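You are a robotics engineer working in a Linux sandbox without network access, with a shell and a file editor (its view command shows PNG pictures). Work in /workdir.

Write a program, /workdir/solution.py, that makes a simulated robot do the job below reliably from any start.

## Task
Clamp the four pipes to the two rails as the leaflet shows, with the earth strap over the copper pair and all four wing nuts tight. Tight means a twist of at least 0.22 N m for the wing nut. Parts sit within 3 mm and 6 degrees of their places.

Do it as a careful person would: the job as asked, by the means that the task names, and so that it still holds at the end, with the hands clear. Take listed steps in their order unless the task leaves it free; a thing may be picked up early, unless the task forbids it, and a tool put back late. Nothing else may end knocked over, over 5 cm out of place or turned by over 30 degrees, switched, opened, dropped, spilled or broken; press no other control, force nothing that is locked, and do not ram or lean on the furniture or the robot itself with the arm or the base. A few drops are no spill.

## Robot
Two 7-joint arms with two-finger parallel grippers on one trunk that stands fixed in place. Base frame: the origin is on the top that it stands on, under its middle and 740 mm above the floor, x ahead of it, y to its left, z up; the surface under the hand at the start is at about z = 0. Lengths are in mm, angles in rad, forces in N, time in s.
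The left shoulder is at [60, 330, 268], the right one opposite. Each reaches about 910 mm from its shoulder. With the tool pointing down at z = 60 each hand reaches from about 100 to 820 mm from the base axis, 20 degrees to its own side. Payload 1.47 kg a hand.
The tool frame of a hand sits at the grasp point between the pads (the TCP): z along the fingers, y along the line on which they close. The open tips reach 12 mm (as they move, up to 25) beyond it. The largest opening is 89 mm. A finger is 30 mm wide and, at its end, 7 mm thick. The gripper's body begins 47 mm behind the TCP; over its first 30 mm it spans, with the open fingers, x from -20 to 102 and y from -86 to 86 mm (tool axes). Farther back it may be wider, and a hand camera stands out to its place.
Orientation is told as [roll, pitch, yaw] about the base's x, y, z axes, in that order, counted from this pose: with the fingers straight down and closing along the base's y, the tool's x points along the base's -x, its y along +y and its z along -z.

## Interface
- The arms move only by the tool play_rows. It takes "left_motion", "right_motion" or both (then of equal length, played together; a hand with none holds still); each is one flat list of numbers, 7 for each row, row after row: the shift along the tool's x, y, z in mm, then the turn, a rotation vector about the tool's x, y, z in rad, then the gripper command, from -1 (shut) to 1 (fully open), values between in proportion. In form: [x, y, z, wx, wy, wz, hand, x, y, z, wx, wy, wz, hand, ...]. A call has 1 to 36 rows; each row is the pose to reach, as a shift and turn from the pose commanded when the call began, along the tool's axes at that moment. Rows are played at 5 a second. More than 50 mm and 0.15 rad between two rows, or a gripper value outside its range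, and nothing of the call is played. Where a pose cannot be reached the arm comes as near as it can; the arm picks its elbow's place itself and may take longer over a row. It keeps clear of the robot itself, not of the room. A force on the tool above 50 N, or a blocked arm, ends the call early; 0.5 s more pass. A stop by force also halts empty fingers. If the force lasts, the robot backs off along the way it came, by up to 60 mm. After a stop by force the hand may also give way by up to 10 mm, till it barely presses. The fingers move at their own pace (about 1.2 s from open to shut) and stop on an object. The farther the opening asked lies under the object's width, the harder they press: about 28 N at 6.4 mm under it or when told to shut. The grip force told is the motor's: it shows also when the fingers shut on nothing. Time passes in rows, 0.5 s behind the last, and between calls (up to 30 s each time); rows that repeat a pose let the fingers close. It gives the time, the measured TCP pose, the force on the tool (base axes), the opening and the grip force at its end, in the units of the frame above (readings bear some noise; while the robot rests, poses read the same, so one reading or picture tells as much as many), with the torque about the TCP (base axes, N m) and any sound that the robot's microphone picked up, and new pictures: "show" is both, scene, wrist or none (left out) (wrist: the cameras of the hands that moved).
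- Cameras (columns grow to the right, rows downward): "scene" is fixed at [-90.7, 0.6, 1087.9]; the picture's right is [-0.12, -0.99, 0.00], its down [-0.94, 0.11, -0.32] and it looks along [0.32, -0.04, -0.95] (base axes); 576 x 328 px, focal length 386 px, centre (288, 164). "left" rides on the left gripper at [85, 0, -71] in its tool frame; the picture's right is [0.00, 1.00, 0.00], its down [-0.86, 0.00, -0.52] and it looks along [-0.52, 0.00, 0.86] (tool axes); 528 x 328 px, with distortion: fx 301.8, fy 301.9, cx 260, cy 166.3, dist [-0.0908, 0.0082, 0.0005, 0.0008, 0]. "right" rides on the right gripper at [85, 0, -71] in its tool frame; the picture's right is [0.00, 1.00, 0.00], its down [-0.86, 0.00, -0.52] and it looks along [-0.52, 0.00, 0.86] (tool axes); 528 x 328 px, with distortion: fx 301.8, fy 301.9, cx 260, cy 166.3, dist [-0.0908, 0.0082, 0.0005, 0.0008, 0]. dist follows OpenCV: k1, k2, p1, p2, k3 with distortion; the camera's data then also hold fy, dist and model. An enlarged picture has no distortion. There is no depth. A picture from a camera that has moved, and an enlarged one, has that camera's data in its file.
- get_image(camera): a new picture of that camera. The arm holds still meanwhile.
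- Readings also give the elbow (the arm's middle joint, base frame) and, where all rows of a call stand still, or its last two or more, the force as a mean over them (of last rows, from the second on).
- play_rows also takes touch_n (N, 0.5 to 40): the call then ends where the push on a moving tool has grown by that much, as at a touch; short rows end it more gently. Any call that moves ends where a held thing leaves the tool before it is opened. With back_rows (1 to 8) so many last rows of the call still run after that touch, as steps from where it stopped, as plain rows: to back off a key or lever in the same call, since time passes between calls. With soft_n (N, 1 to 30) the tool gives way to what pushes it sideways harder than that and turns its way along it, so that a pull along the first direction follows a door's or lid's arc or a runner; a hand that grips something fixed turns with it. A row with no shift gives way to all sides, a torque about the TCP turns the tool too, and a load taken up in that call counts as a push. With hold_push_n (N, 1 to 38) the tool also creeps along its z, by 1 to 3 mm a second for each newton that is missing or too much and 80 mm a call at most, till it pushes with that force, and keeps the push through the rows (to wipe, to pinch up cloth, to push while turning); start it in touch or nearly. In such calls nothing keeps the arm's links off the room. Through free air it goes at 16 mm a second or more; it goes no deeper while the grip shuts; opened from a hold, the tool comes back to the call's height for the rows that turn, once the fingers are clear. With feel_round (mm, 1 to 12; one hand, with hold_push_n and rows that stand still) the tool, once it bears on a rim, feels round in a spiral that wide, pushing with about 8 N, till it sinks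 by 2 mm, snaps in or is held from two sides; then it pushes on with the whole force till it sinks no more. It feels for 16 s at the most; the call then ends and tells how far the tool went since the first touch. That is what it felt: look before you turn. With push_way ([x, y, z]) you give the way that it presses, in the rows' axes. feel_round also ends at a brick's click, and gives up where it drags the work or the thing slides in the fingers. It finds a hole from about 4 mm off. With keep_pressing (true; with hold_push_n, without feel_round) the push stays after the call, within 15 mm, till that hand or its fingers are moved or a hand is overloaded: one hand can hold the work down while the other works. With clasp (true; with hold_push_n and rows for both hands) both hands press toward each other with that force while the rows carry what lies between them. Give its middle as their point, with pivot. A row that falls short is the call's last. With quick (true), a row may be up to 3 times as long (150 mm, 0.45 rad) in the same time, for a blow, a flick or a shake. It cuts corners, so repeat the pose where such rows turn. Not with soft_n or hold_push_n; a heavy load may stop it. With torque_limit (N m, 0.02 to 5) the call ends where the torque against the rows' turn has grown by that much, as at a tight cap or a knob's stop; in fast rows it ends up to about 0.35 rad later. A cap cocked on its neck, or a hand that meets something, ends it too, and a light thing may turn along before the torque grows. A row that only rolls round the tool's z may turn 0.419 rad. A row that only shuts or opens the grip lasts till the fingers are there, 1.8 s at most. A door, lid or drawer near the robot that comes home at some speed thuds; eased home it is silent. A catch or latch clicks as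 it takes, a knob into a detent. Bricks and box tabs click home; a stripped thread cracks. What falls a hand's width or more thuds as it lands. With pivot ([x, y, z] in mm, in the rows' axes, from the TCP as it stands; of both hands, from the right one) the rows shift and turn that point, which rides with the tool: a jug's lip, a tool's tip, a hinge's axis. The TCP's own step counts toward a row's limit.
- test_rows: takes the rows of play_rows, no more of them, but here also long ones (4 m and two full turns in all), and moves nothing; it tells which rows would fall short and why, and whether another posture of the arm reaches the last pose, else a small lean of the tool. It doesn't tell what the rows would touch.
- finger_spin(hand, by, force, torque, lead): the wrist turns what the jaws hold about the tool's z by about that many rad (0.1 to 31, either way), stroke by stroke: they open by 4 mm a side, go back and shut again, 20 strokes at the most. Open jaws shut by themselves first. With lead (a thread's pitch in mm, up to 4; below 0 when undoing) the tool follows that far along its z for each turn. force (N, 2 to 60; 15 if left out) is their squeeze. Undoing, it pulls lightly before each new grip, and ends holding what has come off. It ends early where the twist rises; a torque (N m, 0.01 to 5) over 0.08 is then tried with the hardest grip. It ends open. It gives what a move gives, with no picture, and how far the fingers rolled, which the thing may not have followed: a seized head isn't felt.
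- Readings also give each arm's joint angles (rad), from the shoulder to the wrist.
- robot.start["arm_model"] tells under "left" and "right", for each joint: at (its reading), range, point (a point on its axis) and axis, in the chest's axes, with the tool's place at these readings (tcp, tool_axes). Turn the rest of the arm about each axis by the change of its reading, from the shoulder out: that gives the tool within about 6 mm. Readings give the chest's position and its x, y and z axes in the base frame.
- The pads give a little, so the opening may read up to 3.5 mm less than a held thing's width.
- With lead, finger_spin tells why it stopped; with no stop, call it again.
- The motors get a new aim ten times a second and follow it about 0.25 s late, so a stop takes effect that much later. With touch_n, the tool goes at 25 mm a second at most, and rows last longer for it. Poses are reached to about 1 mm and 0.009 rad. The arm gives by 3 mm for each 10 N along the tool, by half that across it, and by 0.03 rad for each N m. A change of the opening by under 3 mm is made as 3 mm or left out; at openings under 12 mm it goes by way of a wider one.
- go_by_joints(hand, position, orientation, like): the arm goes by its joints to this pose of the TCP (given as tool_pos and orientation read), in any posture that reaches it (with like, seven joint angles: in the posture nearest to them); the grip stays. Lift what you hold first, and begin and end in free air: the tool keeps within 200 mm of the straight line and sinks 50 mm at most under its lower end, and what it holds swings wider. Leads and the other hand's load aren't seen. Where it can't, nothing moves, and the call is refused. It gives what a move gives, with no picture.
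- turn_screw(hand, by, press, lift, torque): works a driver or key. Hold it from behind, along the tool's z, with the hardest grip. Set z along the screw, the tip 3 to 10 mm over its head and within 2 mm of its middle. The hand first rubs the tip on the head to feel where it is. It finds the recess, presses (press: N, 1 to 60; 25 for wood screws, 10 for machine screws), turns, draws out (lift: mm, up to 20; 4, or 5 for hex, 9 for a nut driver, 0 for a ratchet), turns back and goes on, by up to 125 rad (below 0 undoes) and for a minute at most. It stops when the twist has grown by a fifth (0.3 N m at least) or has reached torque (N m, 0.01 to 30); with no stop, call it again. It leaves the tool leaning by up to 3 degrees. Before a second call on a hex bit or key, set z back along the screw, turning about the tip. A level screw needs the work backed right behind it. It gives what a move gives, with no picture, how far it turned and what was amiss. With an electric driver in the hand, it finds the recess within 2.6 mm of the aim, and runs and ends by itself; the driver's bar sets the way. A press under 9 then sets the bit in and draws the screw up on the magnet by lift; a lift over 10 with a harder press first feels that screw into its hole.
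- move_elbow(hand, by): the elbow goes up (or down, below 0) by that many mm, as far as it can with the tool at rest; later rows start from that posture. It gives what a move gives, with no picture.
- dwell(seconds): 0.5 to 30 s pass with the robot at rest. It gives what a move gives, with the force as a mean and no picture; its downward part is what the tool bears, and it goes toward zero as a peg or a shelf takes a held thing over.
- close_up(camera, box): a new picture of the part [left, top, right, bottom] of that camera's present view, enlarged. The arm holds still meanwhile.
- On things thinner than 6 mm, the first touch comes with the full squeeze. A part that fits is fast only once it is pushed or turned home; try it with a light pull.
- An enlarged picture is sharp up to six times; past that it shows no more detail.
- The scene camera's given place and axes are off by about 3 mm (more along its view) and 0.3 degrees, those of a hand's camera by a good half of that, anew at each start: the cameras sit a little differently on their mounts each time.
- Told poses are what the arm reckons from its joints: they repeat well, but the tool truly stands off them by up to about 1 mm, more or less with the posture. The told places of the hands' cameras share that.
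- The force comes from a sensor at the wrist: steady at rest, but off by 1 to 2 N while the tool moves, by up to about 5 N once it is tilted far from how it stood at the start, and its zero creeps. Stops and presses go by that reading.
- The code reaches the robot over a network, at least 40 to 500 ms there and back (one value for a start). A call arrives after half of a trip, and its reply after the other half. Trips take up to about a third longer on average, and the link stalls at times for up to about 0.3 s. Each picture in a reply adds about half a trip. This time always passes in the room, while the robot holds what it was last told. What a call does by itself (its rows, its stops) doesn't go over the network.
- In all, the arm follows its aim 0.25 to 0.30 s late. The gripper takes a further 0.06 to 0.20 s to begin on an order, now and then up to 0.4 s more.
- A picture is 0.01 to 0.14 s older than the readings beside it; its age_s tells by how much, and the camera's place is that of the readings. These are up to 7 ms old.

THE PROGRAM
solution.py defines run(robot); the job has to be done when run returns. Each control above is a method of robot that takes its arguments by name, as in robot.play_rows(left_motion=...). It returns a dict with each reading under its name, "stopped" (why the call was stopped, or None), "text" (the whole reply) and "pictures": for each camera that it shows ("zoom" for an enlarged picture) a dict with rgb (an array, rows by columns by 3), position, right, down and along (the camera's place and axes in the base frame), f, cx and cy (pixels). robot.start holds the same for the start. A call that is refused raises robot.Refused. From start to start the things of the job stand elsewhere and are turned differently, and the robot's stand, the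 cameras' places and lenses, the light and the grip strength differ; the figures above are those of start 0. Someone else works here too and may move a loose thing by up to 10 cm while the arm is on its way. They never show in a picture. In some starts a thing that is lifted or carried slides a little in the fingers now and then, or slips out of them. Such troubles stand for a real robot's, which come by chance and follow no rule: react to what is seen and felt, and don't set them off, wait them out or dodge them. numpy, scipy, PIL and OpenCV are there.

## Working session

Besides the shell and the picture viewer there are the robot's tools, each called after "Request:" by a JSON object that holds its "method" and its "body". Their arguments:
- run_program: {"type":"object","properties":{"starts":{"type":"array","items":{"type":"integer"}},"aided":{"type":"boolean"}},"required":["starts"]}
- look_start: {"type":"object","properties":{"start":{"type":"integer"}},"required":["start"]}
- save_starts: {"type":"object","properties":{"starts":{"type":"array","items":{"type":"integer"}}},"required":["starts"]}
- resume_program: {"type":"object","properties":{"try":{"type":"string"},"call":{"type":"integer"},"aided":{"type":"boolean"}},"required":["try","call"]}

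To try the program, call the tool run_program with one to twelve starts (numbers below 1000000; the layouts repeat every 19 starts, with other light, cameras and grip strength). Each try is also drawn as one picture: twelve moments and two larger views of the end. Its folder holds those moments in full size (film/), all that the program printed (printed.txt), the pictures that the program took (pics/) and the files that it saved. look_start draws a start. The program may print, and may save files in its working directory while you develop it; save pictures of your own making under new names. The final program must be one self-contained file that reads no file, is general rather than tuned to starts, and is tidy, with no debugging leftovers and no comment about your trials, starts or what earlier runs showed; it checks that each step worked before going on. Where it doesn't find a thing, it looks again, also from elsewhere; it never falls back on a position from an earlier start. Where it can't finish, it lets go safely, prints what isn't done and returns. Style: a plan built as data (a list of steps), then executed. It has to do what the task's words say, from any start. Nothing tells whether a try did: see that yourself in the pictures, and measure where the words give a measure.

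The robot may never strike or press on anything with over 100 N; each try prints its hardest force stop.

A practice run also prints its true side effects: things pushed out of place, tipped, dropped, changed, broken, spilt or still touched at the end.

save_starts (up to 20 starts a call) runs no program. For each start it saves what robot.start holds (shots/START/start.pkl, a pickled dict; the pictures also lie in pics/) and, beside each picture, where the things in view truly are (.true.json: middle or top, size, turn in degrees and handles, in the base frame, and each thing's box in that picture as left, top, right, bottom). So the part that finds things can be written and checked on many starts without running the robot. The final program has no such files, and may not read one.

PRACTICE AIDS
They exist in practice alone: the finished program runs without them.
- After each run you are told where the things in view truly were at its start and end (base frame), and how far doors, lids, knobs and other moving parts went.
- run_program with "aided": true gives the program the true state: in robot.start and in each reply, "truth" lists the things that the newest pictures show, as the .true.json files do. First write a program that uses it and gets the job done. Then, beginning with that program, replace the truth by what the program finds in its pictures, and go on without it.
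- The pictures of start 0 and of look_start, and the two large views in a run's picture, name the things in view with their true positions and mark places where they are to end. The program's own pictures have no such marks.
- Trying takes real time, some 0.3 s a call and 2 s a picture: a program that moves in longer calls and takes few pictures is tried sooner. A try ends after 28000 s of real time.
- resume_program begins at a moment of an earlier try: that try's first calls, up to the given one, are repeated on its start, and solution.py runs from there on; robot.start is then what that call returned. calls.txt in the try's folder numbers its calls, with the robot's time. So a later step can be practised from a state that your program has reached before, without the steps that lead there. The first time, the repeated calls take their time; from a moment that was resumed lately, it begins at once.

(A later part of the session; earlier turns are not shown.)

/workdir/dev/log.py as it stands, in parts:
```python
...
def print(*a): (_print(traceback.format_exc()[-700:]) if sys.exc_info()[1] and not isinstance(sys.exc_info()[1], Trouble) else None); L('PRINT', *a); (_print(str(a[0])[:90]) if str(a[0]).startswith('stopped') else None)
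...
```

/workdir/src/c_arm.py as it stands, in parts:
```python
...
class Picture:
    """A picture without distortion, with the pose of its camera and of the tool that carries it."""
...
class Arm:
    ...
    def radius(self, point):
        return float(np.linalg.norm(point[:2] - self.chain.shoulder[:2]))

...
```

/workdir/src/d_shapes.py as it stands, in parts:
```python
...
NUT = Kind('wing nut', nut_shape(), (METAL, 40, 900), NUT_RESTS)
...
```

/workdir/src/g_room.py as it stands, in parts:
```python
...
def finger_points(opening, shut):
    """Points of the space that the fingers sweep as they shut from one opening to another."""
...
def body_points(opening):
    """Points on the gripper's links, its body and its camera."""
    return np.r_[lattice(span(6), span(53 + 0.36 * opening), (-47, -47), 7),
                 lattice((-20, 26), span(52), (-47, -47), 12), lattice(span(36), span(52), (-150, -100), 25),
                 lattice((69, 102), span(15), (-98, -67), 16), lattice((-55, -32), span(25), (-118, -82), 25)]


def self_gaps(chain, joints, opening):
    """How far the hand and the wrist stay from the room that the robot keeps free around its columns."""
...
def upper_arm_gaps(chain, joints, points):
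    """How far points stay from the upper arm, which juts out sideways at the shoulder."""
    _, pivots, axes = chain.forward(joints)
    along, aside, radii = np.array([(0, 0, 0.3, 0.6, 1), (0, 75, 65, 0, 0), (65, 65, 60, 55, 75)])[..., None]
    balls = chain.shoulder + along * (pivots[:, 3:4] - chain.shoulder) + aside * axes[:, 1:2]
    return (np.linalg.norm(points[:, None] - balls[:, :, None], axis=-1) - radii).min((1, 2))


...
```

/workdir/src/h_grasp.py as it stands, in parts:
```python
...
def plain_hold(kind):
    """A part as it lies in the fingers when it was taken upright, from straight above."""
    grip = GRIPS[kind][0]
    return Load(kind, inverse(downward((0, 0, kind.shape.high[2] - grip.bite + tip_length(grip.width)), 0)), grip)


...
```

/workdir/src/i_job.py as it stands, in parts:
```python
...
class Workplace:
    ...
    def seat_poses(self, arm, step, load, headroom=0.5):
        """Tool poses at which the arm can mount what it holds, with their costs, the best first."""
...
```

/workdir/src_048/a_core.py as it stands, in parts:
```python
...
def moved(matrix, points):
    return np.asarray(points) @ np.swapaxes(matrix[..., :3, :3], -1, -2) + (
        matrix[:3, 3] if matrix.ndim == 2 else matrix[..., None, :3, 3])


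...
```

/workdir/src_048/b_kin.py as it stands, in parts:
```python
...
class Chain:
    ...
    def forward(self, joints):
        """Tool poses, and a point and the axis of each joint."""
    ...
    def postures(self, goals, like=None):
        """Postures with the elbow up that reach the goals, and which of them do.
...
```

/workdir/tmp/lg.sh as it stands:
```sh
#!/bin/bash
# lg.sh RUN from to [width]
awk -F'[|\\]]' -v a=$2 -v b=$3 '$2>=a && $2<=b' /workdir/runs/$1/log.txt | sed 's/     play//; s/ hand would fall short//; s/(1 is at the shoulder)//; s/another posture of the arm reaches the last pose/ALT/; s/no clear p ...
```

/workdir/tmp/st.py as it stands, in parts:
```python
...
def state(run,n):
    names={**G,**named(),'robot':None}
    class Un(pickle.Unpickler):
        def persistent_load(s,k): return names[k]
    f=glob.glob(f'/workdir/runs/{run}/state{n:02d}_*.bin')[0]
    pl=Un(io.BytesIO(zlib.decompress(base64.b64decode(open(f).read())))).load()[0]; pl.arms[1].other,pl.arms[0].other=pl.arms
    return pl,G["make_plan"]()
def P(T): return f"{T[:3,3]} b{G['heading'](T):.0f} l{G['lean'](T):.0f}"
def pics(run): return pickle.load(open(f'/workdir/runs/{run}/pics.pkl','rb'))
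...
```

```bash
cd /workdir; tmp/lg.sh 053_start1 320 365 260; echo; tmp/lg.sh 053_start6 985 1110 240
```

```text
[454|320]    test right: row 4, 5, 6, 7, 8 (row 4: the arm would meet the robot's body; short by 37.0 mm and 0.0 rad; ALT)
[474|324]    test left: row 1 (row 1: the arm would meet the robot's body; short by 133.0 mm and 0.576 rad; NOALT; it does with the tool turned by [-0.122, 0.227, -0.017] rad about the base axes)
[474|325]    test left: row 1 (row 1: the arm would meet the robot's body; short by 121.0 mm and 0.122 rad; NOALT; it does with the tool turned by [0.035, 0.227, -0.122] rad about the base axes)
[474|326]    test left: row 1 (row 1: the arm would meet the robot's body; short by 27.0 mm and 0.035 rad; NOALT; it does with the tool turned by [0.14, 0.175, 0.14] rad about the base axes)
[481|328]    test left: row 1 (row 1: the arm would meet the robot's body; short by 34.0 mm and 0.105 rad; ALT)
[486|331] inspect wing nut [159.8 306.3   6.6] moved [ 0.3  0.6 -0.1] q0.81 up-0.18 
[490|333] PUSH wing nut left [159.8 306.3   6.6] [163.8 342.1  30.4] b172 l47 by [  5.8 -54.7   0. ] cost 49.6
[494|334] l {'touch_n': 3} [163.9 341.5  30.3] F [-0.7  1.1  0.7] Tz 0.15 w 0.0 q7 2.475 
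[497|335] l {'touch_n': 12} [169.1 292.5  31.1] F [-0.7  0.8  0.6] Tz 0.12 w 0.0 q7 2.585 ['st 11: touch']
[500|337] SEARCH wing nut [163.4 271.5   6.6] {}
[504|339] found [187. 580.] q0.97 u-0.2; [320. -50.] q0.90 u1.0; [400. -50.] q0.90 u-0.2; [161. 267.] q0.73 u-0.2
[515|343]    test right: row 1 (row 1: the arm would meet the robot's body; short by 711.0 mm and 1.693 rad; ALT)
[523|346] PRINT LEANT: the left upper arm leant on something, up to 21 N [1.325, 0.073, 0.087, 2.224, 0.101, 0.511, 0.14]
[523|346]     go_b r  [138.7 198.7 179.5] F [0.5 0.3 0.6] Tz 0.02 w 48.4 q7 0.14 ['the left upper arm leant on something, up to 21 N', 'stopped: the force on the tool passed its limit at 50 N (the readings are from after th']
[524|347] PRINT LEANT: stopped: the arm was blocked (arm near the other arm) [1.325, 0.073, 0.089, 2.227, 0.101, 0.506, 0.141]
[524|347]     go_b r  [137.9 198.3 178.1] F [ 0.9  0.2 -0.3] Tz 0.04 w 48.4 q7 0.141 ['stopped: the arm was blocked (arm near the other arm)']
[524|348] PRINT LEANT: stopped: the arm was blocked (arm near the other arm) [1.323, 0.073, 0.091, 2.227, 0.101, 0.506, 0.141]
[524|348]     go_b r  [137.9 198.3 178.2] F [ 0.7  0.2 -0.3] Tz 0.04 w 48.4 q7 0.141 ['stopped: the arm was blocked (arm near the other arm)']
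[527|350] inspect wing nut [159.6 266.5   6.1] moved [-1.7 -0.6 -0.7] q0.72 up-0.42 
[538|355]    test left: row 1 (row 1: the arm would meet the robot's body; short by 341.0 mm and 1.484 rad; ALT)
[543|358] inspect wing nut [161.4 266.9   6.4] moved [1.8 0.5 0.3] q0.85 up-0.40 
[546|360] PICK wing nut left w 39 [159.6 254.9  28.7] b-98 l45 cost 17.8 relay
[549|361] l {'touch_n': 2} [160.  253.   27.1] F [-0.7 -0.3  1. ] Tz 0.0 w 47.2 q7 -0.152 ['st 8: touch']
[553|365]   load [ 0.1  0.  -0.3 -0.6  0.1  0.1] borne 0.94 w38.7 

[1753|1003]   NO WAY right [ 167.2 -331.8  153.8] b15 l0 from [ 325.2 -241.2  190.8] b19 l31 [0.754, -0.639, -0.264, 2.691, 2.765, -0.55, -2.719]
[1794|1037]   NO WAY right [ 173.3 -285.9  153.8] b-30 l0 from [ 285.  -146.4  201.4] b-28 l31 [1.096, -0.604, -0.251, 2.639, 2.791, -0.564, -1.611]
[1797|1040]    test right: row 8 (row 8: the arm would meet the robot's body; short by 0.0 mm and 0.122 rad; NOALT; it does with the tool turned by [-0.227, 0.122, 0.0] rad about the base axes)
[1799|1043]    test right: row 8 (row 8: the arm would meet the robot's body; short by 0.0 mm and 0.349 rad; NOALT; it does with the tool turned by [-0.192, 0.192, 0.0] rad about the base axes)
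[1801|1046]    test right: row 7, 8 (row 7: the arm would meet the robot's body; short by 0.0 mm and 0.279 rad; ALT)
[1804|1049]    test right: row 6, 7, 8 (row 6: the arm would meet the robot's body; short by 0.0 mm and 0.175 rad; ALT)
[1804|1049] PRINT wing nut on the near large top: the right hand doesn't get to the seat
[1804|1049] PRINT wing nut on the near large top: the right hand doesn't get to the seat
[1804|1049] PRINT wing nut on the near large top: the right hand doesn't get to the seat
[1831|1062] r {'touch_n': 3} [ 320.1 -490.2   36. ] F [0.2 0.1 0.5] Tz 0.03 w 4.0 q7 -1.08 ['st 14: touch']
[1834|1064] SET DOWN [ 320.6 -490.1   10.6]
[1838|1068] inspect wing nut [ 321.  -490.1   10.4] moved [ 0.4 -0.  -0.1] q0.67 up1.00 
[1842|1070] PICK wing nut right w 4 [ 321.  -490.1   36.3] b31 l0 cost 4.9 direct
[1844|1071] r {'touch_n': 4} [ 321.8 -490.2   36.4] F [0.1 0.3 0.8] Tz 0.03 w 24.0 q7 -1.075 
[1848|1074]   load [-0.3 -0.1 -0.2  0.  -0.7 -0.1] borne 0.78 w4.0 
[1884|1104]   NO WAY right [ 168.7 -300.9  154.6] b-15 l0 from [ 211.2 -276.6  256.6] b-13 l5 [1.154, -0.75, -0.375, 2.536, 2.819, -1.272, -1.955]
```

```bash
cd /workdir; tmp/lg.sh 053_start1 285 347 330 | grep -v "^\[.*test" ; grep -n "|34[0-8]\]" runs/053_start1/log.txt | cut -c1-700; sed -n '335,350p' runs/053_start1/calls.txt | cut -c1-330
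```

```text
[445|314] inspect wing nut [158.5 306.    6.6] moved [-1.2  0.3 -0.1] q0.79 up-0.18 
[454|318] inspect wing nut [159.5 305.6   6.6] moved [ 1.  -0.3  0.1] q0.93 up-0.18 
[486|331] inspect wing nut [159.8 306.3   6.6] moved [ 0.3  0.6 -0.1] q0.81 up-0.18 
[490|333] PUSH wing nut left [159.8 306.3   6.6] [163.8 342.1  30.4] b172 l47 by [  5.8 -54.7   0. ] cost 49.6
[494|334] l {'touch_n': 3} [163.9 341.5  30.3] F [-0.7  1.1  0.7] Tz 0.15 w 0.0 q7 2.475 
[497|335] l {'touch_n': 12} [169.1 292.5  31.1] F [-0.7  0.8  0.6] Tz 0.12 w 0.0 q7 2.585 ['st 11: touch']
[500|337] SEARCH wing nut [163.4 271.5   6.6] {}
[504|339] found [187. 580.] q0.97 u-0.2; [320. -50.] q0.90 u1.0; [400. -50.] q0.90 u-0.2; [161. 267.] q0.73 u-0.2
[523|346] PRINT LEANT: the left upper arm leant on something, up to 21 N [1.325, 0.073, 0.087, 2.224, 0.101, 0.511, 0.14]
[523|346]     go_b r  [138.7 198.7 179.5] F [0.5 0.3 0.6] Tz 0.02 w 48.4 q7 0.14 ['the left upper arm leant on something, up to 21 N', 'stopped: the force on the tool passed its limit at 50 N (the readings are from after th']
[524|347] PRINT LEANT: stopped: the arm was blocked (arm near the other arm) [1.325, 0.073, 0.089, 2.227, 0.101, 0.506, 0.141]
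[524|347]     go_b r  [137.9 198.3 178.1] F [ 0.9  0.2 -0.3] Tz 0.04 w 48.4 q7 0.141 ['stopped: the arm was blocked (arm near the other arm)']
111:[515|343]    test right hand would fall short: row 1 (row 1: the arm would meet the robot's body; short by 711.0 mm and 1.693 rad; another posture of the arm reaches the last pose)
112:[523|346] PRINT LEANT: the left upper arm leant on something, up to 21 N [1.325, 0.073, 0.087, 2.224, 0.101, 0.511, 0.14]
113:[523|346]     go_b r  [138.7 198.7 179.5] F [0.5 0.3 0.6] Tz 0.02 w 48.4 q7 0.14 ['the left upper arm leant on something, up to 21 N', 'stopped (right hand): the force on the tool passed its limit at 50 N (the readings are from after th']
114:[524|347] PRINT LEANT: stopped (right hand): the arm was blocked (arm near the other arm) [1.325, 0.073, 0.089, 2.227, 0.101, 0.506, 0.141]
115:[524|347]     go_b r  [137.9 198.3 178.1] F [ 0.9  0.2 -0.3] Tz 0.04 w 48.4 q7 0.141 ['stopped (right hand): the arm was blocked (arm near the other arm)']
116:[524|348] PRINT LEANT: stopped (left hand): the arm was blocked (arm near the other arm) [1.323, 0.073, 0.091, 2.227, 0.101, 0.506, 0.141]
117:[524|348]     go_b r  [137.9 198.3 178.2] F [ 0.7  0.2 -0.3] Tz 0.04 w 48.4 q7 0.141 ['stopped (left hand): the arm was blocked (arm near the other arm)']
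335 524.3 s go_by_joints
336 526.6 s go_by_joints
337 526.7 s close_up
338 530.9 s go_by_joints
339 533.3 s go_by_joints
340 536.5 s go_by_joints
341 537.9 s play_rows
342 538.0 s test_rows
343 540.5 s go_by_joints
344 542.8 s go_by_joints
345 542.9 s close_up
346 545.5 s test_rows
347 546.5 s play_rows
348 548.9 s play_rows
349 549.8 s play_rows
350 551.6 s play_rows
```

```bash
cd /workdir; tmp/lg.sh 053_start6 0 9999 200 | grep -n "PRINT done\|PICK\|NO WAY\|SET DOWN" | tail -60; grep "cal " runs/053_start6/log.txt; tmp/lg.sh 053_start6 1104 1200 200
```

```text
82:[630|400] SET DOWN [560.4 249.9  10.6]
91:[680|425] PRINT done: room beside the plate
93:[700|434] PICK hot pipe left w 22 [291.4 -46.5  37. ] b0 l0 cost 1.9 direct
100:[720|447] PRINT done: hot pipe in the left grooves
102:[729|453] PICK cold pipe left w 22 [291.1   2.7  36.9] b0 l0 cost 2.1 direct
109:[749|466] PRINT done: cold pipe in the right grooves
111:[759|472] PICK waste pipe left w 32 [290.8 118.4  41.7] b0 l0 cost 2.4 direct
118:[780|485] PRINT done: waste pipe in the left grooves
120:[790|491] PICK waste pipe left w 32 [290.7  57.5  41.7] b0 l0 cost 2.9 direct
128:[810|503] PRINT done: waste pipe in the right grooves
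130:[832|514] PICK small top right w 30.0 [ 231.2 -724.    36. ] b-28 l10 cost 4.5 direct
140:[859|535] PRINT done: small top on the near rail
143:[876|542] PICK small top right w 30.0 [  51.5 -464.3   29.3] b-148 l45 cost 9.3 relay
147:[896|553] SET DOWN [ 360.4 -729.9   10.5]
149:[903|558] PICK small top right w 30.0 [ 360.5 -730.3   36.1] b30 l0 cost 2.2 direct
159:[932|580] PRINT done: small top on the far rail
162:[948|589] PICK large top right w 30.0 [ 487.2 -668.6   40.8] b-118 l0 cost 4.3 direct
173:[997|621] PRINT done: large top on the near rail
175:[1021|635] PICK large top right w 30.0 [ 212.9 -565.5   40.7] b-123 l0 cost 2.1 direct
186:[1052|657] PRINT done: large top on the far rail
188:[1066|664] PICK earth strap left w 22 [519.  169.2  31.8] b-60 l0 cost 1.9 direct
198:[1099|689] PRINT done: earth strap over the copper pair
200:[1116|698] PICK wing nut left w 4 [555.3 259.7  36.1] b33 l0 cost 2.9 direct
211:[1147|718] PRINT done: wing nut on the near small top
230:[1340|786] PRINT done: wing nut on the near small top tight
232:[1371|801] PICK wing nut right w 4 [483.6  56.3  36. ] b-31 l0 cost 3.1 direct
244:[1432|827] PRINT done: wing nut on the far small top
260:[1580|873] PRINT done: wing nut on the far small top tight
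262:[1590|879] PICK wing nut right w 39 [143.7 -11.1  24.7] b35 l0 cost 6.2 relay
266:[1616|894] SET DOWN [440.1  29.9  10.6]
268:[1634|905] PICK wing nut right w 4 [433.5  34.7  36.1] b59 l0 cost 5.0 direct
271:[1670|937]   NO WAY right [ 167.3 -300.4  153.8] b-15 l0 from [ 209.7 -275.8  256.3] b-14 l5 [1.152, -0.756, -0.367, 2.541, 2.82, -1.272, -1.948]
272:[1701|966]   NO WAY right [ 165.2 -316.1  153.8] b0 l0 from [ 225.9 -287.   254.6] b2 l8 [1.045, -0.777, -0.363, 2.546, 2.798, -1.222, -2.311]
273:[1753|1003]   NO WAY right [ 167.2 -331.8  153.8] b15 l0 from [ 325.2 -241.2  190.8] b19 l31 [0.754, -0.639, -0.264, 2.691, 2.765, -0.55, -2.719]
274:[1794|1037]   NO WAY right [ 173.3 -285.9  153.8] b-30 l0 from [ 285.  -146.4  201.4] b-28 l31 [1.096, -0.604, -0.251, 2.639, 2.791, -0.564, -1.611]
283:[1834|1064] SET DOWN [ 320.6 -490.1   10.6]
285:[1842|1070] PICK wing nut right w 4 [ 321.  -490.1   36.3] b31 l0 cost 4.9 direct
288:[1884|1104]   NO WAY right [ 168.7 -300.9  154.6] b-15 l0 from [ 211.2 -276.6  256.6] b-13 l5 [1.154, -0.75, -0.375, 2.536, 2.819, -1.272, -1.955]
289:[1900|1120]   NO WAY right [ 166.6 -316.2  154.6] b0 l0 from [ 192.1 -300.2  257.9] b-0 l2 [1.096, -0.805, -0.377, 2.567, 2.836, -1.347, -2.238]
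290:[1946|1162]   NO WAY right [ 174.6 -286.7  154.6] b-30 l0 from [ 287.8 -148.4  201.8] b-28 l31 [1.08, -0.602, -0.251, 2.637, 2.796, -0.56, -1.627]
291:[1962|1180]   NO WAY right [ 168.6 -331.5  154.6] b15 l0 from [ 201.3 -315.8  258. ] b13 l3 [0.988, -0.81, -0.374, 2.564, 2.817, -1.333, -2.578]
300:[2003|1208] SET DOWN [ 320.7 -490.3   10.6]
302:[2011|1214] PICK wing nut right w 4 [ 321.4 -490.5   36.3] b30 l0 cost 4.9 direct
305:[2053|1248]   NO WAY right [ 168.  -300.7  154.4] b-15 l0 from [ 210.6 -276.3  256.2] b-14 l5 [1.148, -0.749, -0.372, 2.536, 2.822, -1.272, -1.955]
306:[2069|1264]   NO WAY right [ 166.  -316.2  154.4] b0 l0 from [ 191.2 -300.1  257.6] b-0 l2 [1.101, -0.813, -0.368, 2.574, 2.834, -1.347, -2.222]
307:[2134|1311]   NO WAY right [ 168.  -331.6  154.4] b15 l0 from [ 325.3 -241.1  190.9] b19 l31 [0.761, -0.632, -0.269, 2.686, 2.763, -0.555, -2.717]
308:[2171|1345]   NO WAY right [ 174.  -286.3  154.4] b-30 l0 from [ 284.4 -145.8  200.8] b-27 l31 [1.122, -0.599, -0.286, 2.632, 2.794, -0.572, -1.63]
317:[2210|1372] SET DOWN [ 320.6 -490.3   10.6]
319:[2218|1378] PICK wing nut right w 4 [ 321.2 -490.3   36.1] b30 l0 cost 5.0 direct
322:[2260|1412]   NO WAY right [ 168.1 -300.8  154.5] b-15 l0 from [ 211.3 -276.   256.7] b-14 l5 [1.148, -0.744, -0.372, 2.532, 2.824, -1.271, -1.955]
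323:[2277|1428]   NO WAY right [ 166.1 -316.2  154.5] b0 l0 from [ 191.3 -300.8  257.7] b-0 l2 [1.098, -0.805, -0.372, 2.569, 2.836, -1.349, -2.231]
324:[2341|1475]   NO WAY right [ 168.1 -331.6  154.5] b15 l0 from [ 326.1 -241.   191.2] b19 l31 [0.763, -0.637, -0.269, 2.686, 2.761, -0.555, -2.714]
325:[2381|1509]   NO WAY right [ 174.1 -286.4  154.5] b-30 l0 from [ 284.1 -145.9  200.3] b-27 l31 [1.11, -0.6, -0.267, 2.637, 2.793, -0.569, -1.621]
334:[2419|1536] SET DOWN [ 320.6 -490.2   10.6]
336:[2428|1542] PICK wing nut right w 4 [ 320.9 -490.2   36.2] b30 l0 cost 4.9 direct
339:[2471|1576]   NO WAY right [ 167.9 -300.7  154.2] b-15 l0 from [ 210.7 -276.   256.5] b-14 l5 [1.155, -0.752, -0.372, 2.536, 2.82, -1.271, -1.948]
340:[2485|1589]   NO WAY right [ 165.8 -316.2  154.2] b0 l0 from [ 191.4 -300.   257.6] b-0 l2 [1.1, -0.812, -0.365, 2.571, 2.834, -1.347, -2.225]
341:[2548|1636]   NO WAY right [ 167.9 -331.7  154.2] b15 l0 from [ 325.8 -241.4  191.3] b19 l31 [0.754, -0.646, -0.265, 2.695, 2.759, -0.552, -2.723]
342:[2587|1670]   NO WAY right [ 173.9 -286.3  154.2] b-30 l0 from [ 283.5 -145.4  200.3] b-27 l31 [1.11, -0.6, -0.265, 2.637, 2.798, -0.567, -1.621]
353:[2628|1697] SET DOWN [ 320.7 -490.8   10.6]
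[90|44] cal right [ 0.3 -0.1 -2.4  0.   0.1  0. ] [ 290.7 -260.3   -0.8] b-0 l180
[118|57] cal left [ 0.9 -0.9 -0.6  0.   0.1  0. ] [ 290.7 -260.9   -0.5] b0 l180
[1884|1104]   NO WAY right [ 168.7 -300.9  154.6] b-15 l0 from [ 211.2 -276.6  256.6] b-13 l5 [1.154, -0.75, -0.375, 2.536, 2.819, -1.272, -1.955]
[1900|1120]   NO WAY right [ 166.6 -316.2  154.6] b0 l0 from [ 192.1 -300.2  257.9] b-0 l2 [1.096, -0.805, -0.377, 2.567, 2.836, -1.347, -2.238]
[1946|1162]   NO WAY right [ 174.6 -286.7  154.6] b-30 l0 from [ 287.8 -148.4  201.8] b-28 l31 [1.08, -0.602, -0.251, 2.637, 2.796, -0.56, -1.627]
[1962|1180]   NO WAY right [ 168.6 -331.5  154.6] b15 l0 from [ 201.3 -315.8  258. ] b13 l3 [0.988, -0.81, -0.374, 2.564, 2.817, -1.333, -2.578]
[1966|1184]    test right: row 8 (row 8: the arm would meet the robot's body; short by 0.0 mm and 0.052 rad; NOALT; it does with the tool turned by [-0.227, 0.122, 0.0] rad about the base axes)
[1969|1187]    test right: row 8 (row 8: the arm would meet the robot's body; short by 0.0 mm and 0.332 rad; NOALT; it does with the tool turned by [-0.192, 0.192, 0.0] rad about the base axes)
[1971|1190]    test right: row 7, 8 (row 7: the arm would meet the robot's body; short by 0.0 mm and 0.349 rad; ALT)
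[1974|1193]    test right: row 6, 7, 8 (row 6: the arm would meet the robot's body; short by 0.0 mm and 0.175 rad; ALT)
[1974|1193] PRINT wing nut on the near large top: the right hand doesn't get to the seat
[1974|1193] PRINT wing nut on the near large top: the right hand doesn't get to the seat
[1974|1193] PRINT wing nut on the near large top: the right hand doesn't get to the seat
```

```bash
cd /workdir/tmp; cat > t20.py <<'EOF'
from st import *
place,plan=state('053_start1',4)
L,R=place.arms
q=np.array([[1.325, 0.073, 0.087, 2.224, 0.101, 0.511, 0.14]])
T,pts,ax=R.chain.forward(q); print(P(T[0])); print(T[0]); print(pts[0])
qp=L.chain.postures(L.parking)[0]; print(qp.tolist(), L.joints)
Tp,pp,ap=L.chain.forward(qp); print(pp[0]); print(ap[0])
bp=moved(T[0],body_points(48)); 
print(upper_arm_gaps(L.chain,qp,bp[None]), self_gaps(R.chain,q,48))
for name,p in dict(cam=(85,0,-89),camend=(102,0,-98),body=(0,0,-120),flange=(0,0,-190),wrist=(0,0,-247)).items():
    w=moved(T[0],np.array(p,float)); print(name,w,upper_arm_gaps(L.chain,qp,w[None,None]))
place,plan=state('053_start6',18)
L,R=place.arms; step=plan[18]; print(step.name)
for a in place.arms:
    print(a.side,a.radius(moved(place.plates[a],step.seat[:3,3])))
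    place.refused=[]
    for c,t in place.seat_poses(a,step,plain_hold(NUT)): print('  ',round(c,1),P(t),a.chain.postures(t)[0].round(2).tolist())
EOF
python3 t20.py; ls ../runs/053_start1/film | head -20; grep -n "go_by" ../runs/053_start1/calls.txt | sed -n '1,3p'
```

```text
[138.5 198.3 179.1] b67 l20
[[  0.4   0.9  -0.  138.5]
 [  0.9  -0.3   0.3 198.3]
 [  0.3  -0.1  -0.9 179.1]
 [  0.    0.    0.    1. ]]
[[  60.1 -330.1  268. ]
 [  60.1 -330.1  268. ]
 [  65.3 -309.4  560.2]
 [  73.6 -257.6  556.5]
 [ 121.2   46.2  387.1]
 [ 121.2   46.2  387.1]
 [ 138.9  148.3  320.3]]
[[-1.4110498074589473, 0.3606872367689089, 0.0, 1.164103193496238, 0.0001334456612638773, 1.6167219277523688, 0.0022169728464205285]] [ 0.5 -0.1  0.   2.5  0.   0.8 -1.1]
[[ 59.9 329.9 268. ]
 [ 59.9 329.9 268. ]
 [ 76.3 432.  542.2]
 [ 84.1 480.6 523.7]
 [137.8 814.9 616.8]
 [137.8 814.9 616.8]
 [149.8 889.9 519.8]]
[[ 0.   0.  -1. ]
 [-1.   0.2  0. ]
 [-0.1 -0.3 -0.9]
 [-1.   0.2  0. ]
 [-0.2 -1.  -0. ]
 [-1.   0.2 -0. ]
 [-0.  -0.   1. ]]
[52.6] [8.1]
cam [170.3 243.  289.2] [77.1]
camend [176.6 254.9 303. ] [78.1]
body [138.8 158.2 292.2] [125.5]
flange [139.  134.8 358.1] [164.]
wrist [139.1 115.8 411.9] [204.9]
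wing nut on the near large top
left 667.9389657726431
right 166.08581268159375
   5.0 [ 225.7 -316.2  110.5] b-15 l0 [[0.79, -0.4, -0.54, 2.75, 2.85, -0.76, -2.37]]
   5.1 [ 225.7 -316.2  110.5] b-0 l0 [[0.79, -0.4, -0.54, 2.75, 2.85, -0.76, -2.64]]
   5.3 [ 225.7 -316.2  110.5] b15 l0 [[0.79, -0.4, -0.54, 2.75, 2.85, -0.76, -2.9]]
   5.5 [ 225.7 -316.2  110.5] b-30 l0 [[0.79, -0.4, -0.54, 2.75, 2.85, -0.76, -2.11]]
   7.5 [ 225.7 -316.2  110.5] b-60 l0 [[0.79, -0.4, -0.53, 2.75, 2.85, -0.76, -1.59]]
   8.5 [ 225.7 -316.2  110.5] b-90 l0 [[0.79, -0.4, -0.53, 2.75, 2.85, -0.76, -1.07]]
   9.0 [ 225.7 -316.2  110.5] b-105 l0 [[0.79, -0.4, -0.53, 2.75, 2.85, -0.76, -0.8]]
   9.5 [ 225.7 -316.2  110.5] b-120 l0 [[0.79, -0.4, -0.53, 2.75, 2.85, -0.76, -0.54]]
   10.2 [ 225.7 -316.2  110.5] b-150 l0 [[0.79, -0.4, -0.53, 2.75, 2.85, -0.76, -0.02]]
   10.2 [ 225.7 -316.2  110.5] b165 l0 [[0.79, -0.4, -0.53, 2.75, 2.85, -0.76, 0.77]]
00_0s.png
01_68s.png
02_108s.png
03_170s.png
04_269s.png
05_419s.png
06_579s.png
07_792s.png
08_981s.png
09_1214s.png
10_1423s.png
11_1691s.png
3:3 5.8 s go_by_joints
4:4 8.0 s go_by_joints
7:7 10.1 s go_by_joints
```

```bash
cd /workdir; awk '$2>495 && $2<530' runs/053_start1/calls.txt; cat dev/e17.py | head -40; cat tmp/res.sh
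```

```text
322 497.1 s play_rows
323 498.3 s play_rows
324 500.0 s play_rows
325 503.5 s go_by_joints
326 503.6 s close_up
327 510.1 s go_by_joints
328 512.5 s go_by_joints
329 514.8 s play_rows
330 514.9 s test_rows
331 518.2 s go_by_joints
332 521.4 s go_by_joints
333 522.7 s go_by_joints
334 523.5 s go_by_joints
335 524.3 s go_by_joints
336 526.6 s go_by_joints
337 526.7 s close_up

def _run(robot):
    plan = make_plan(); place = Workplace(robot, [s.kind for s in plan if s.fetch])
    part = min(place.room.loose, key=lambda p: np.linalg.norm(p.middle[:2] - NEAR)); arm = place.arms[SIDE]
    home = np.array(HOME)
    for k, (flip, tilt, force) in enumerate(CONF):
        way = unit(np.r_[home - part.middle[:2], 0]) if np.linalg.norm(home - part.middle[:2]) > 25 else turn('z', 70 * k)[:3, 0]
        bearing = np.degrees(np.arctan2(way[1], way[0]))
        for fl in (flip, flip + 180):
            axes = turn('z', bearing) @ turn('y', tilt) @ downward((0, 0, 0), fl)
            tips = moved(axes, finger_points(0, 0)); low = tips[tips[:, 2] < tips[:, 2].min() + .5].mean(0)
            tool = shift(*(moved(part.place, (0, 0, 5)) * (1, 1, 0) + (0, 0, 16) - low)) @ axes
            arm.set_grip(40)
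            if place.room.space(without=part).reach(arm, tool, 0, 0, .5)[1][0] and place.move(arm, look_pose(tool, NUT.shape, part.place), tool): break
        else: L('skip'); continue
        place.inspect(arm, part); before = part.middle; yaw0 = heading(part.place)
        tool = shift(*(moved(part.place, (0, 0, 5)) * (1, 1, 0) + (0, 0, 16) - low - 1.5 * way)) @ axes
        arm.set_grip(0); arm.go(raised(tool, 15)); arm.go(raised(tool, -6), 3, touch_n=2); z = arm.tool[2, 3] - tool[2, 3] + 16
        arm.press([arm.aim] * 12 + arm.line(shift(*(48 * way)) @ arm.aim, 2), force); z2 = arm.tool[2, 3] - tool[2, 3] + 16; F = arm.force
        arm.go(raised(arm.aim, 60)); arm.set_grip(50)
        place.room.loose.remove(part); old = list(place.room.loose)
        place.scan(NUT, before + 40 * way, None)
        part = min((p for p in place.room.loose if p.kind is NUT), key=lambda p: np.linalg.norm(p.middle - before - 40 * way))
        d = part.middle - before
        _print(flip, tilt, force, f'yaw rel {(yaw0 - bearing) % 360:.0f} z {z:.1f} {z2:.1f} F{F} along {d @ way:.0f} aside {np.cross(way, d)[2]:.0f} turned {(heading(part.place) - yaw0 + 180) % 360 - 180:.0f} up {part.place[2,2]:.1f}')
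NEAR, HOME, SIDE = (143, 127), (150, 50), 0
CONF = [(90, 20, 4), (90, 35, 8), (0, 20, 4), (0, 35, 8), (0, 0, 4), (0, 10, 8), (90, 8, 8)]
#!/bin/bash
# tmp/res.sh RUN NN [extra [count]]: append resume from state NN of that run; prints the call number
f=$(ls /workdir/runs/$1/state$2_*.bin); echo "_resume('$(cat $f)', ${3:-0}, ${4:-99})" >> /workdir/solution.py; echo call $(basename $f .bin | cut -d_ -f2)
```

```bash
cd /workdir; cat > solution.py <<'EOF'
import cv2, numpy as np
def run(robot):
    s = robot.start
    d = robot.get_image(camera='scene')
    cv2.imwrite('scene.png', cv2.resize(d['pictures']['scene']['rgb'][..., ::-1], None, fx=2, fy=2))
    for k in ('left_joint angles', 'right_joint angles', 'left_tool_pos', 'right_tool_pos', 'right_orientation', 'left_elbow', 'right_elbow'): print(k, s[k])
    print(s['text'][-900:])
    d = robot.close_up(camera='scene', box=[110, 130, 330, 300])
    cv2.imwrite('zoom.png', cv2.resize(d['pictures']['zoom']['rgb'][..., ::-1], None, fx=2, fy=2))
EOF
```

```text
(no output)
```

Request:
{"method": "resume_program", "body": {"try": "053_start1", "call": 333}}

```text
start 1: the simulator could not run this start; take another
```

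Request:
{"method": "resume_program", "body": {"try": "053_start1", "call": 332}}

```text
start 1: the program ran to its end; ended at 515 s after 2 calls; force stops 0; side effects: none; picture: runs/055_start1/film.png
truly, at the start (base frame, mm): small clamp saddle middle [116.0, 172.0, 11.0], turned 14.0 degrees; small clamp top middle [116.0, 45.0, 11.0], turned 92.0 degrees; hot copper pipe middle [340.0, 403.0, 17.0], turned -90.0 degrees; small clamp saddle middle [86.0, -111.0, 11.0], turned 77.0 degrees; small clamp top middle [469.0, -119.0, 11.0], turned 47.0 degrees; cold copper pipe middle [340.0, 453.0, 17.0], turned -90.0 degrees; large clamp saddle middle [383.0, -41.0, 14.0], turned 112.0 degrees; large clamp top middle [564.0, -143.0, 13.0], turned -96.0 degrees; waste pipe middle [340.0, 508.0, 22.0], turned -90.0 degrees; large clamp saddle middle [452.0, -278.0, 14.0], turned 135.0 degrees; large clamp top middle [253.0, -107.0, 13.0], turned 117.0 degrees; waste pipe middle [340.0, 569.0, 22.0], turned -90.0 degrees; earth strap middle [143.0, 450.0, 10.0], turned 166.0 degrees; wing nut middle [139.0, 249.0, 7.0], turned -74.0 degrees; leaflet middle [633.0, 221.0, 133.0], turned -80.0 degrees
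truly, at the end (base frame, mm): small clamp saddle middle [275.0, 253.0, 32.0], turned 90.0 degrees; small clamp top middle [116.0, 45.0, 11.0], turned 92.0 degrees; hot copper pipe middle [340.0, 403.0, 17.0], turned -90.0 degrees; small clamp saddle middle [405.0, 252.0, 32.0], turned 90.0 degrees; small clamp top middle [470.0, -119.0, 11.0], turned 47.0 degrees; cold copper pipe middle [340.0, 453.0, 17.0], turned -90.0 degrees; large clamp saddle middle [405.0, 133.0, 35.0], turned 90.0 degrees; large clamp top middle [564.0, -143.0, 13.0], turned -96.0 degrees; waste pipe middle [340.0, 508.0, 22.0], turned -90.0 degrees; large clamp saddle middle [275.0, 135.0, 35.0], turned -90.0 degrees; large clamp top middle [253.0, -107.0, 13.0], turned 117.0 degrees; waste pipe middle [340.0, 569.0, 22.0], turned -90.0 degrees; earth strap middle [143.0, 450.0, 10.0], turned 166.0 degrees; wing nut middle [160.0, 280.0, 7.0], turned -11.0 degrees; wing nut middle [402.0, -55.0, 7.0], turned -102.0 degrees; cone spring middle [215.0, 940.0, 12.0], turned -90.0 degrees
left_joint angles [-1.375, 0.363, -0.047, 1.161, 0.017, 1.62, -0.002]
right_joint angles [1.346, -0.136, 0.049, 2.014, 0.024, 0.742, -0.031]
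left_tool_pos [151.0, 889.5, 369.7]
right_tool_pos [154.1, 212.6, 359.6]
right_orientation [-0.002, 0.522, -1.73]
left_elbow [86.9, 481.1, 523.0]
right_elbow [59.9, -318.0, 565.0]
clock: 514.5
left_tool_pos: [151.0, 889.5, 369.7]
left_orientation: [0.0, -0.004, -1.724]
left_ft_force: [0.0, 0.0, 0.0]
left_torque: [0.01, -0.01, -0.01]
left_opening: 50.4
left_finger_force: 0.0
left_joint angles: [-1.375, 0.363, -0.047, 1.161, 0.017, 1.62, -0.002]
left_elbow: [86.9, 481.1, 523.0]
right_tool_pos: [154.1, 212.6, 359.6]
right_orientation: [-0.002, 0.522, -1.73]
right_ft_force: [0.7, 0.2, -0.8]
right_torque: [0.04, 0.07, 0.05]
right_opening: 48.4
right_finger_force: 0.1
right_joint angles: [1.346, -0.136, 0.049, 2.014, 0.024, 0.742, -0.031]
right_elbow: [59.9, -318.0, 565.0]
chest position: [-0.0, -0.1, 268.0]
chest axes: [[1.0, 0.0, 0.0], [0.0, 1.0, 0.0], [0.0, 0.0, 1.0]]
```

View /workdir/runs/055_start1/zoom.png

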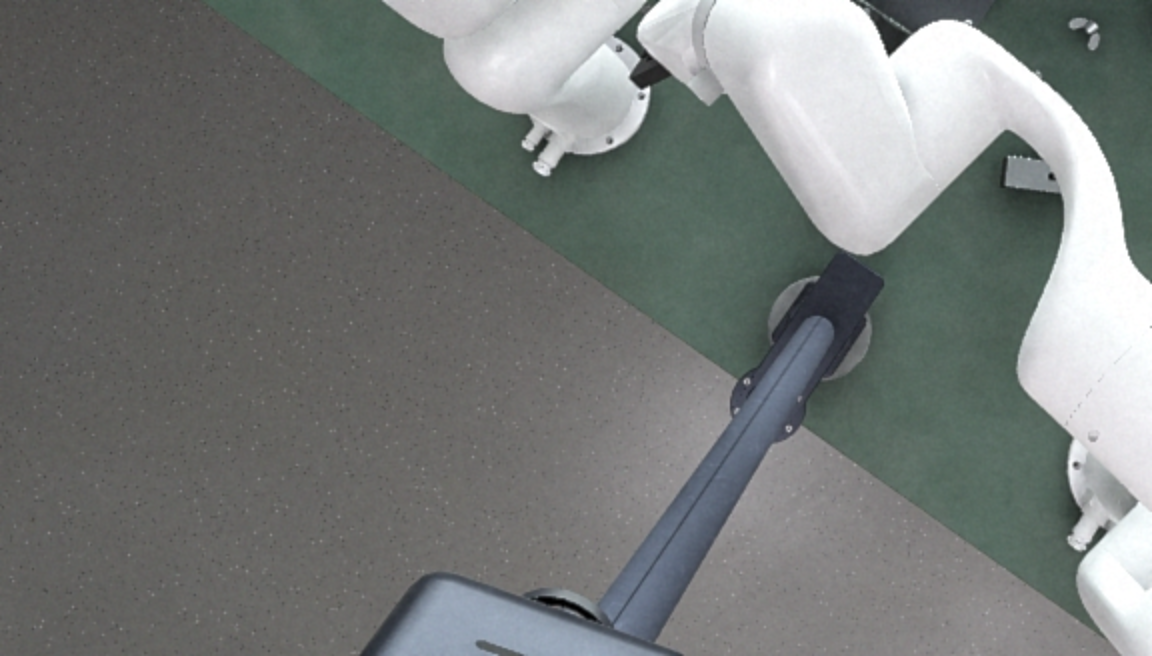

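```bash
cd /workdir/tmp; cat > t20.py <<'EOF'
from st import *
place,plan=state('053_start1',4)
L,R=place.arms
for p in pics('053_start1'):
    if 338<p['n']<360:
        pic=Picture(p['pic'],p['opening']); print(p['n'],p['side'],P(pic.tool)); 
        if p['n']==350: goal=pic.tool
q0=np.array([1.346, -0.136, 0.049, 2.014, 0.024, 0.742, -0.031])
q1=R.chain.postures(goal)[0][0]; print(q1.round(2).tolist())
qp=np.array([[-1.375, 0.363, -0.047, 1.161, 0.017, 1.62, -0.002]])
for q in np.linspace(q0,q1,9):
    T=R.chain.forward(q[None])[0][0]
    bp=moved(T,np.r_[body_points(48),finger_points(48,48)])
    r=np.linalg.norm(bp[:,:2]-L.chain.shoulder[:2],axis=1); i=r.argmin()
    print(P(T),'nearest to column',r.min().round(),bp[i], upper_arm_gaps(L.chain,qp,bp[None]), self_gaps(R.chain,q[None],48))
EOF
python3 t20.py; grep -n "upper arm\|leant" -r ../runs/0[3-5]*/log.txt | cut -c1-220 | head -20; ls ../runs/053_start1/ | grep -v "^v\|state"; cat ../runs/053_start1/printed.txt | head
```

```text
339 left [202.2 204.2 224.4] b120 l30
350 right [152.3 213.1  92.1] b81 l30
358 left [148.6 199.9  81.3] b-99 l45
[1.42, 0.29, 0.0, 2.37, 0.12, -0.03, -0.11]
[153.3 213.1 359.6] b81 l30 nearest to column 106.0 [147.1 269.8 468.5] [70.7] [5.]
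[153.2 224.5 324.9] b81 l30 nearest to column 100.0 [147.6 280.9 434. ] [45.6] [-4.4]
[152.9 232.5 290. ] b81 l30 nearest to column 95.0 [125.7 261.6 278.4] [30.4] [-11.1]
[152.5 237.2 255.1] b81 l30 nearest to column 91.0 [125.2 266.3 243.7] [29.4] [-15.]
[152.2 238.6 220.6] b81 l30 nearest to column 90.0 [124.9 267.7 209.2] [29.9] [-16.3]
[151.9 236.8 186.8] b81 l30 nearest to column 91.0 [124.7 266.  175.4] [34.1] [-15.1]
[151.8 231.9 153.9] b81 l30 nearest to column 95.0 [124.7 261.1 142.3] [31.8] [-11.3]
[151.9 223.9 122.2] b81 l30 nearest to column 100.0 [146.6 280.3 231.3] [40.7] [-4.8]
[152.3 213.1  92.1] b81 l30 nearest to column 105.0 [146.1 269.8 201. ] [54.7] [6.3]
../runs/032_start2/log.txt:128:[522|380]     play l {'touch_n': 3} [312.9 -98.2  27.2] F [-0.3 -0.4  0.9] Tz 0.02 w 38.9 q7 -0.026 ['the left forearm leant on something, up to 18 N', 'st 15 (left hand): touch']
../runs/033_start16/log.txt:254:[1039|693]     play r {'touch_n': 3} [ 466.  -529.6   33.1] F [0.3 1.3 1. ] Tz -0.16 w 38.7 q7 -0.262 ['the right forearm leant on something, up to 14 N', 'st 13 (right hand): the arm was 
../runs/033_start16/log.txt:255:[1041|694]     play r  [ 466.  -529.6   33.1] F [0.2 1.4 0.9] Tz -0.18 w 54.8 q7 -0.262 ['the right forearm leant on something, up to 4 N']
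../runs/033_start17/log.txt:192:[570|477]     play r {'touch_n': 3} [ 309.  -763.5   47.1] F [ 0.7  0.4 -0.2] Tz -0.11 w 38.8 q7 -0.117 ['the right forearm leant on something, up to 54 N', 'hardest press of base, trunk o
../runs/033_start17/log.txt:196:[576|482]     play r {'touch_n': 3} [ 308.4 -723.6   37.4] F [ 0.7  0.4 -0.1] Tz -0.11 w 38.8 q7 -0.22 ['the right forearm leant on something, up to 15 N', 'hardest press of base, trunk or
../runs/033_start17/log.txt:197:[576|483]     play r  [ 309.2 -722.6   88.9] F [ 0.4  0.4 -0.4] Tz -0.08 w 38.8 q7 -0.134 ['the right forearm leant on something, up to 9 N', 'hardest press of base, trunk or arm so far: 5
../runs/033_start17/log.txt:200:[582|487]     play r {'touch_n': 3} [ 349.  -723.9   48.5] F [ 0.9  0.4 -0.2] Tz -0.13 w 38.8 q7 -0.154 ['the right forearm leant on something, up to 70 N', 'hardest press of base, trunk o
../runs/033_start17/log.txt:204:[589|492]     play r {'touch_n': 3} [ 348.2 -684.3   50.2] F [ 0.9  0.3 -0.2] Tz -0.1 w 38.8 q7 -0.223 ['the right forearm leant on something, up to 56 N', 'hardest press of base, trunk or
../runs/033_start18/log.txt:301:[1551|889]     play r {'touch_n': 3} [ 508.3 -562.3   32.5] F [ 0.9 -0.1  0.4] Tz -0.06 w 38.9 q7 0.065 ['the right wrist leant on something, up to 55 N', 'hardest press of base, trunk or 
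../runs/033_start18/log.txt:302:[1552|890]     play r  [ 508.3 -562.4   32.4] F [1.  0.  0.6] Tz -0.08 w 55.5 q7 0.065 ['the right wrist leant on something, up to 9 N', 'hardest press of base, trunk or arm so far: 55 N']
../runs/046_start6/log.txt:105:[660|455] PRINT LEANT: the right upper arm leant on something, up to 7 N [1.279, -0.052, 0.093, 2.091, 0.122, 0.604, -0.234]
../runs/046_start6/log.txt:106:[660|455]     go_b l  [ 162.6 -223.4  298.2] F [ 2.7  0.6 -2.5] Tz 0.23 w 22.0 q7 -0.234 ['the right upper arm leant on something, up to 7 N']
../runs/046_start6/log.txt:107:[663|456] PRINT LEANT: the right upper arm leant on something, up to 4 N [0.182, -0.497, 0.023, 2.896, -0.401, 0.237, 0.569]
../runs/046_start6/log.txt:108:[663|456]     go_b l  [431.2 248.8 170.5] F [ 0.2 -0.7  0.6] Tz 0.07 w 22.0 q7 0.569 ['the right upper arm leant on something, up to 4 N']
../runs/053_start1/log.txt:112:[523|346] PRINT LEANT: the left upper arm leant on something, up to 21 N [1.325, 0.073, 0.087, 2.224, 0.101, 0.511, 0.14]
../runs/053_start1/log.txt:113:[523|346]     go_b r  [138.7 198.7 179.5] F [0.5 0.3 0.6] Tz 0.02 w 48.4 q7 0.14 ['the left upper arm leant on something, up to 21 N', 'stopped (right hand): the force on the tool passed it
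calls.txt
film
film.png
log.txt
pics
pics.pkl
printed.txt
solution.py
end 1690.6 1011
```

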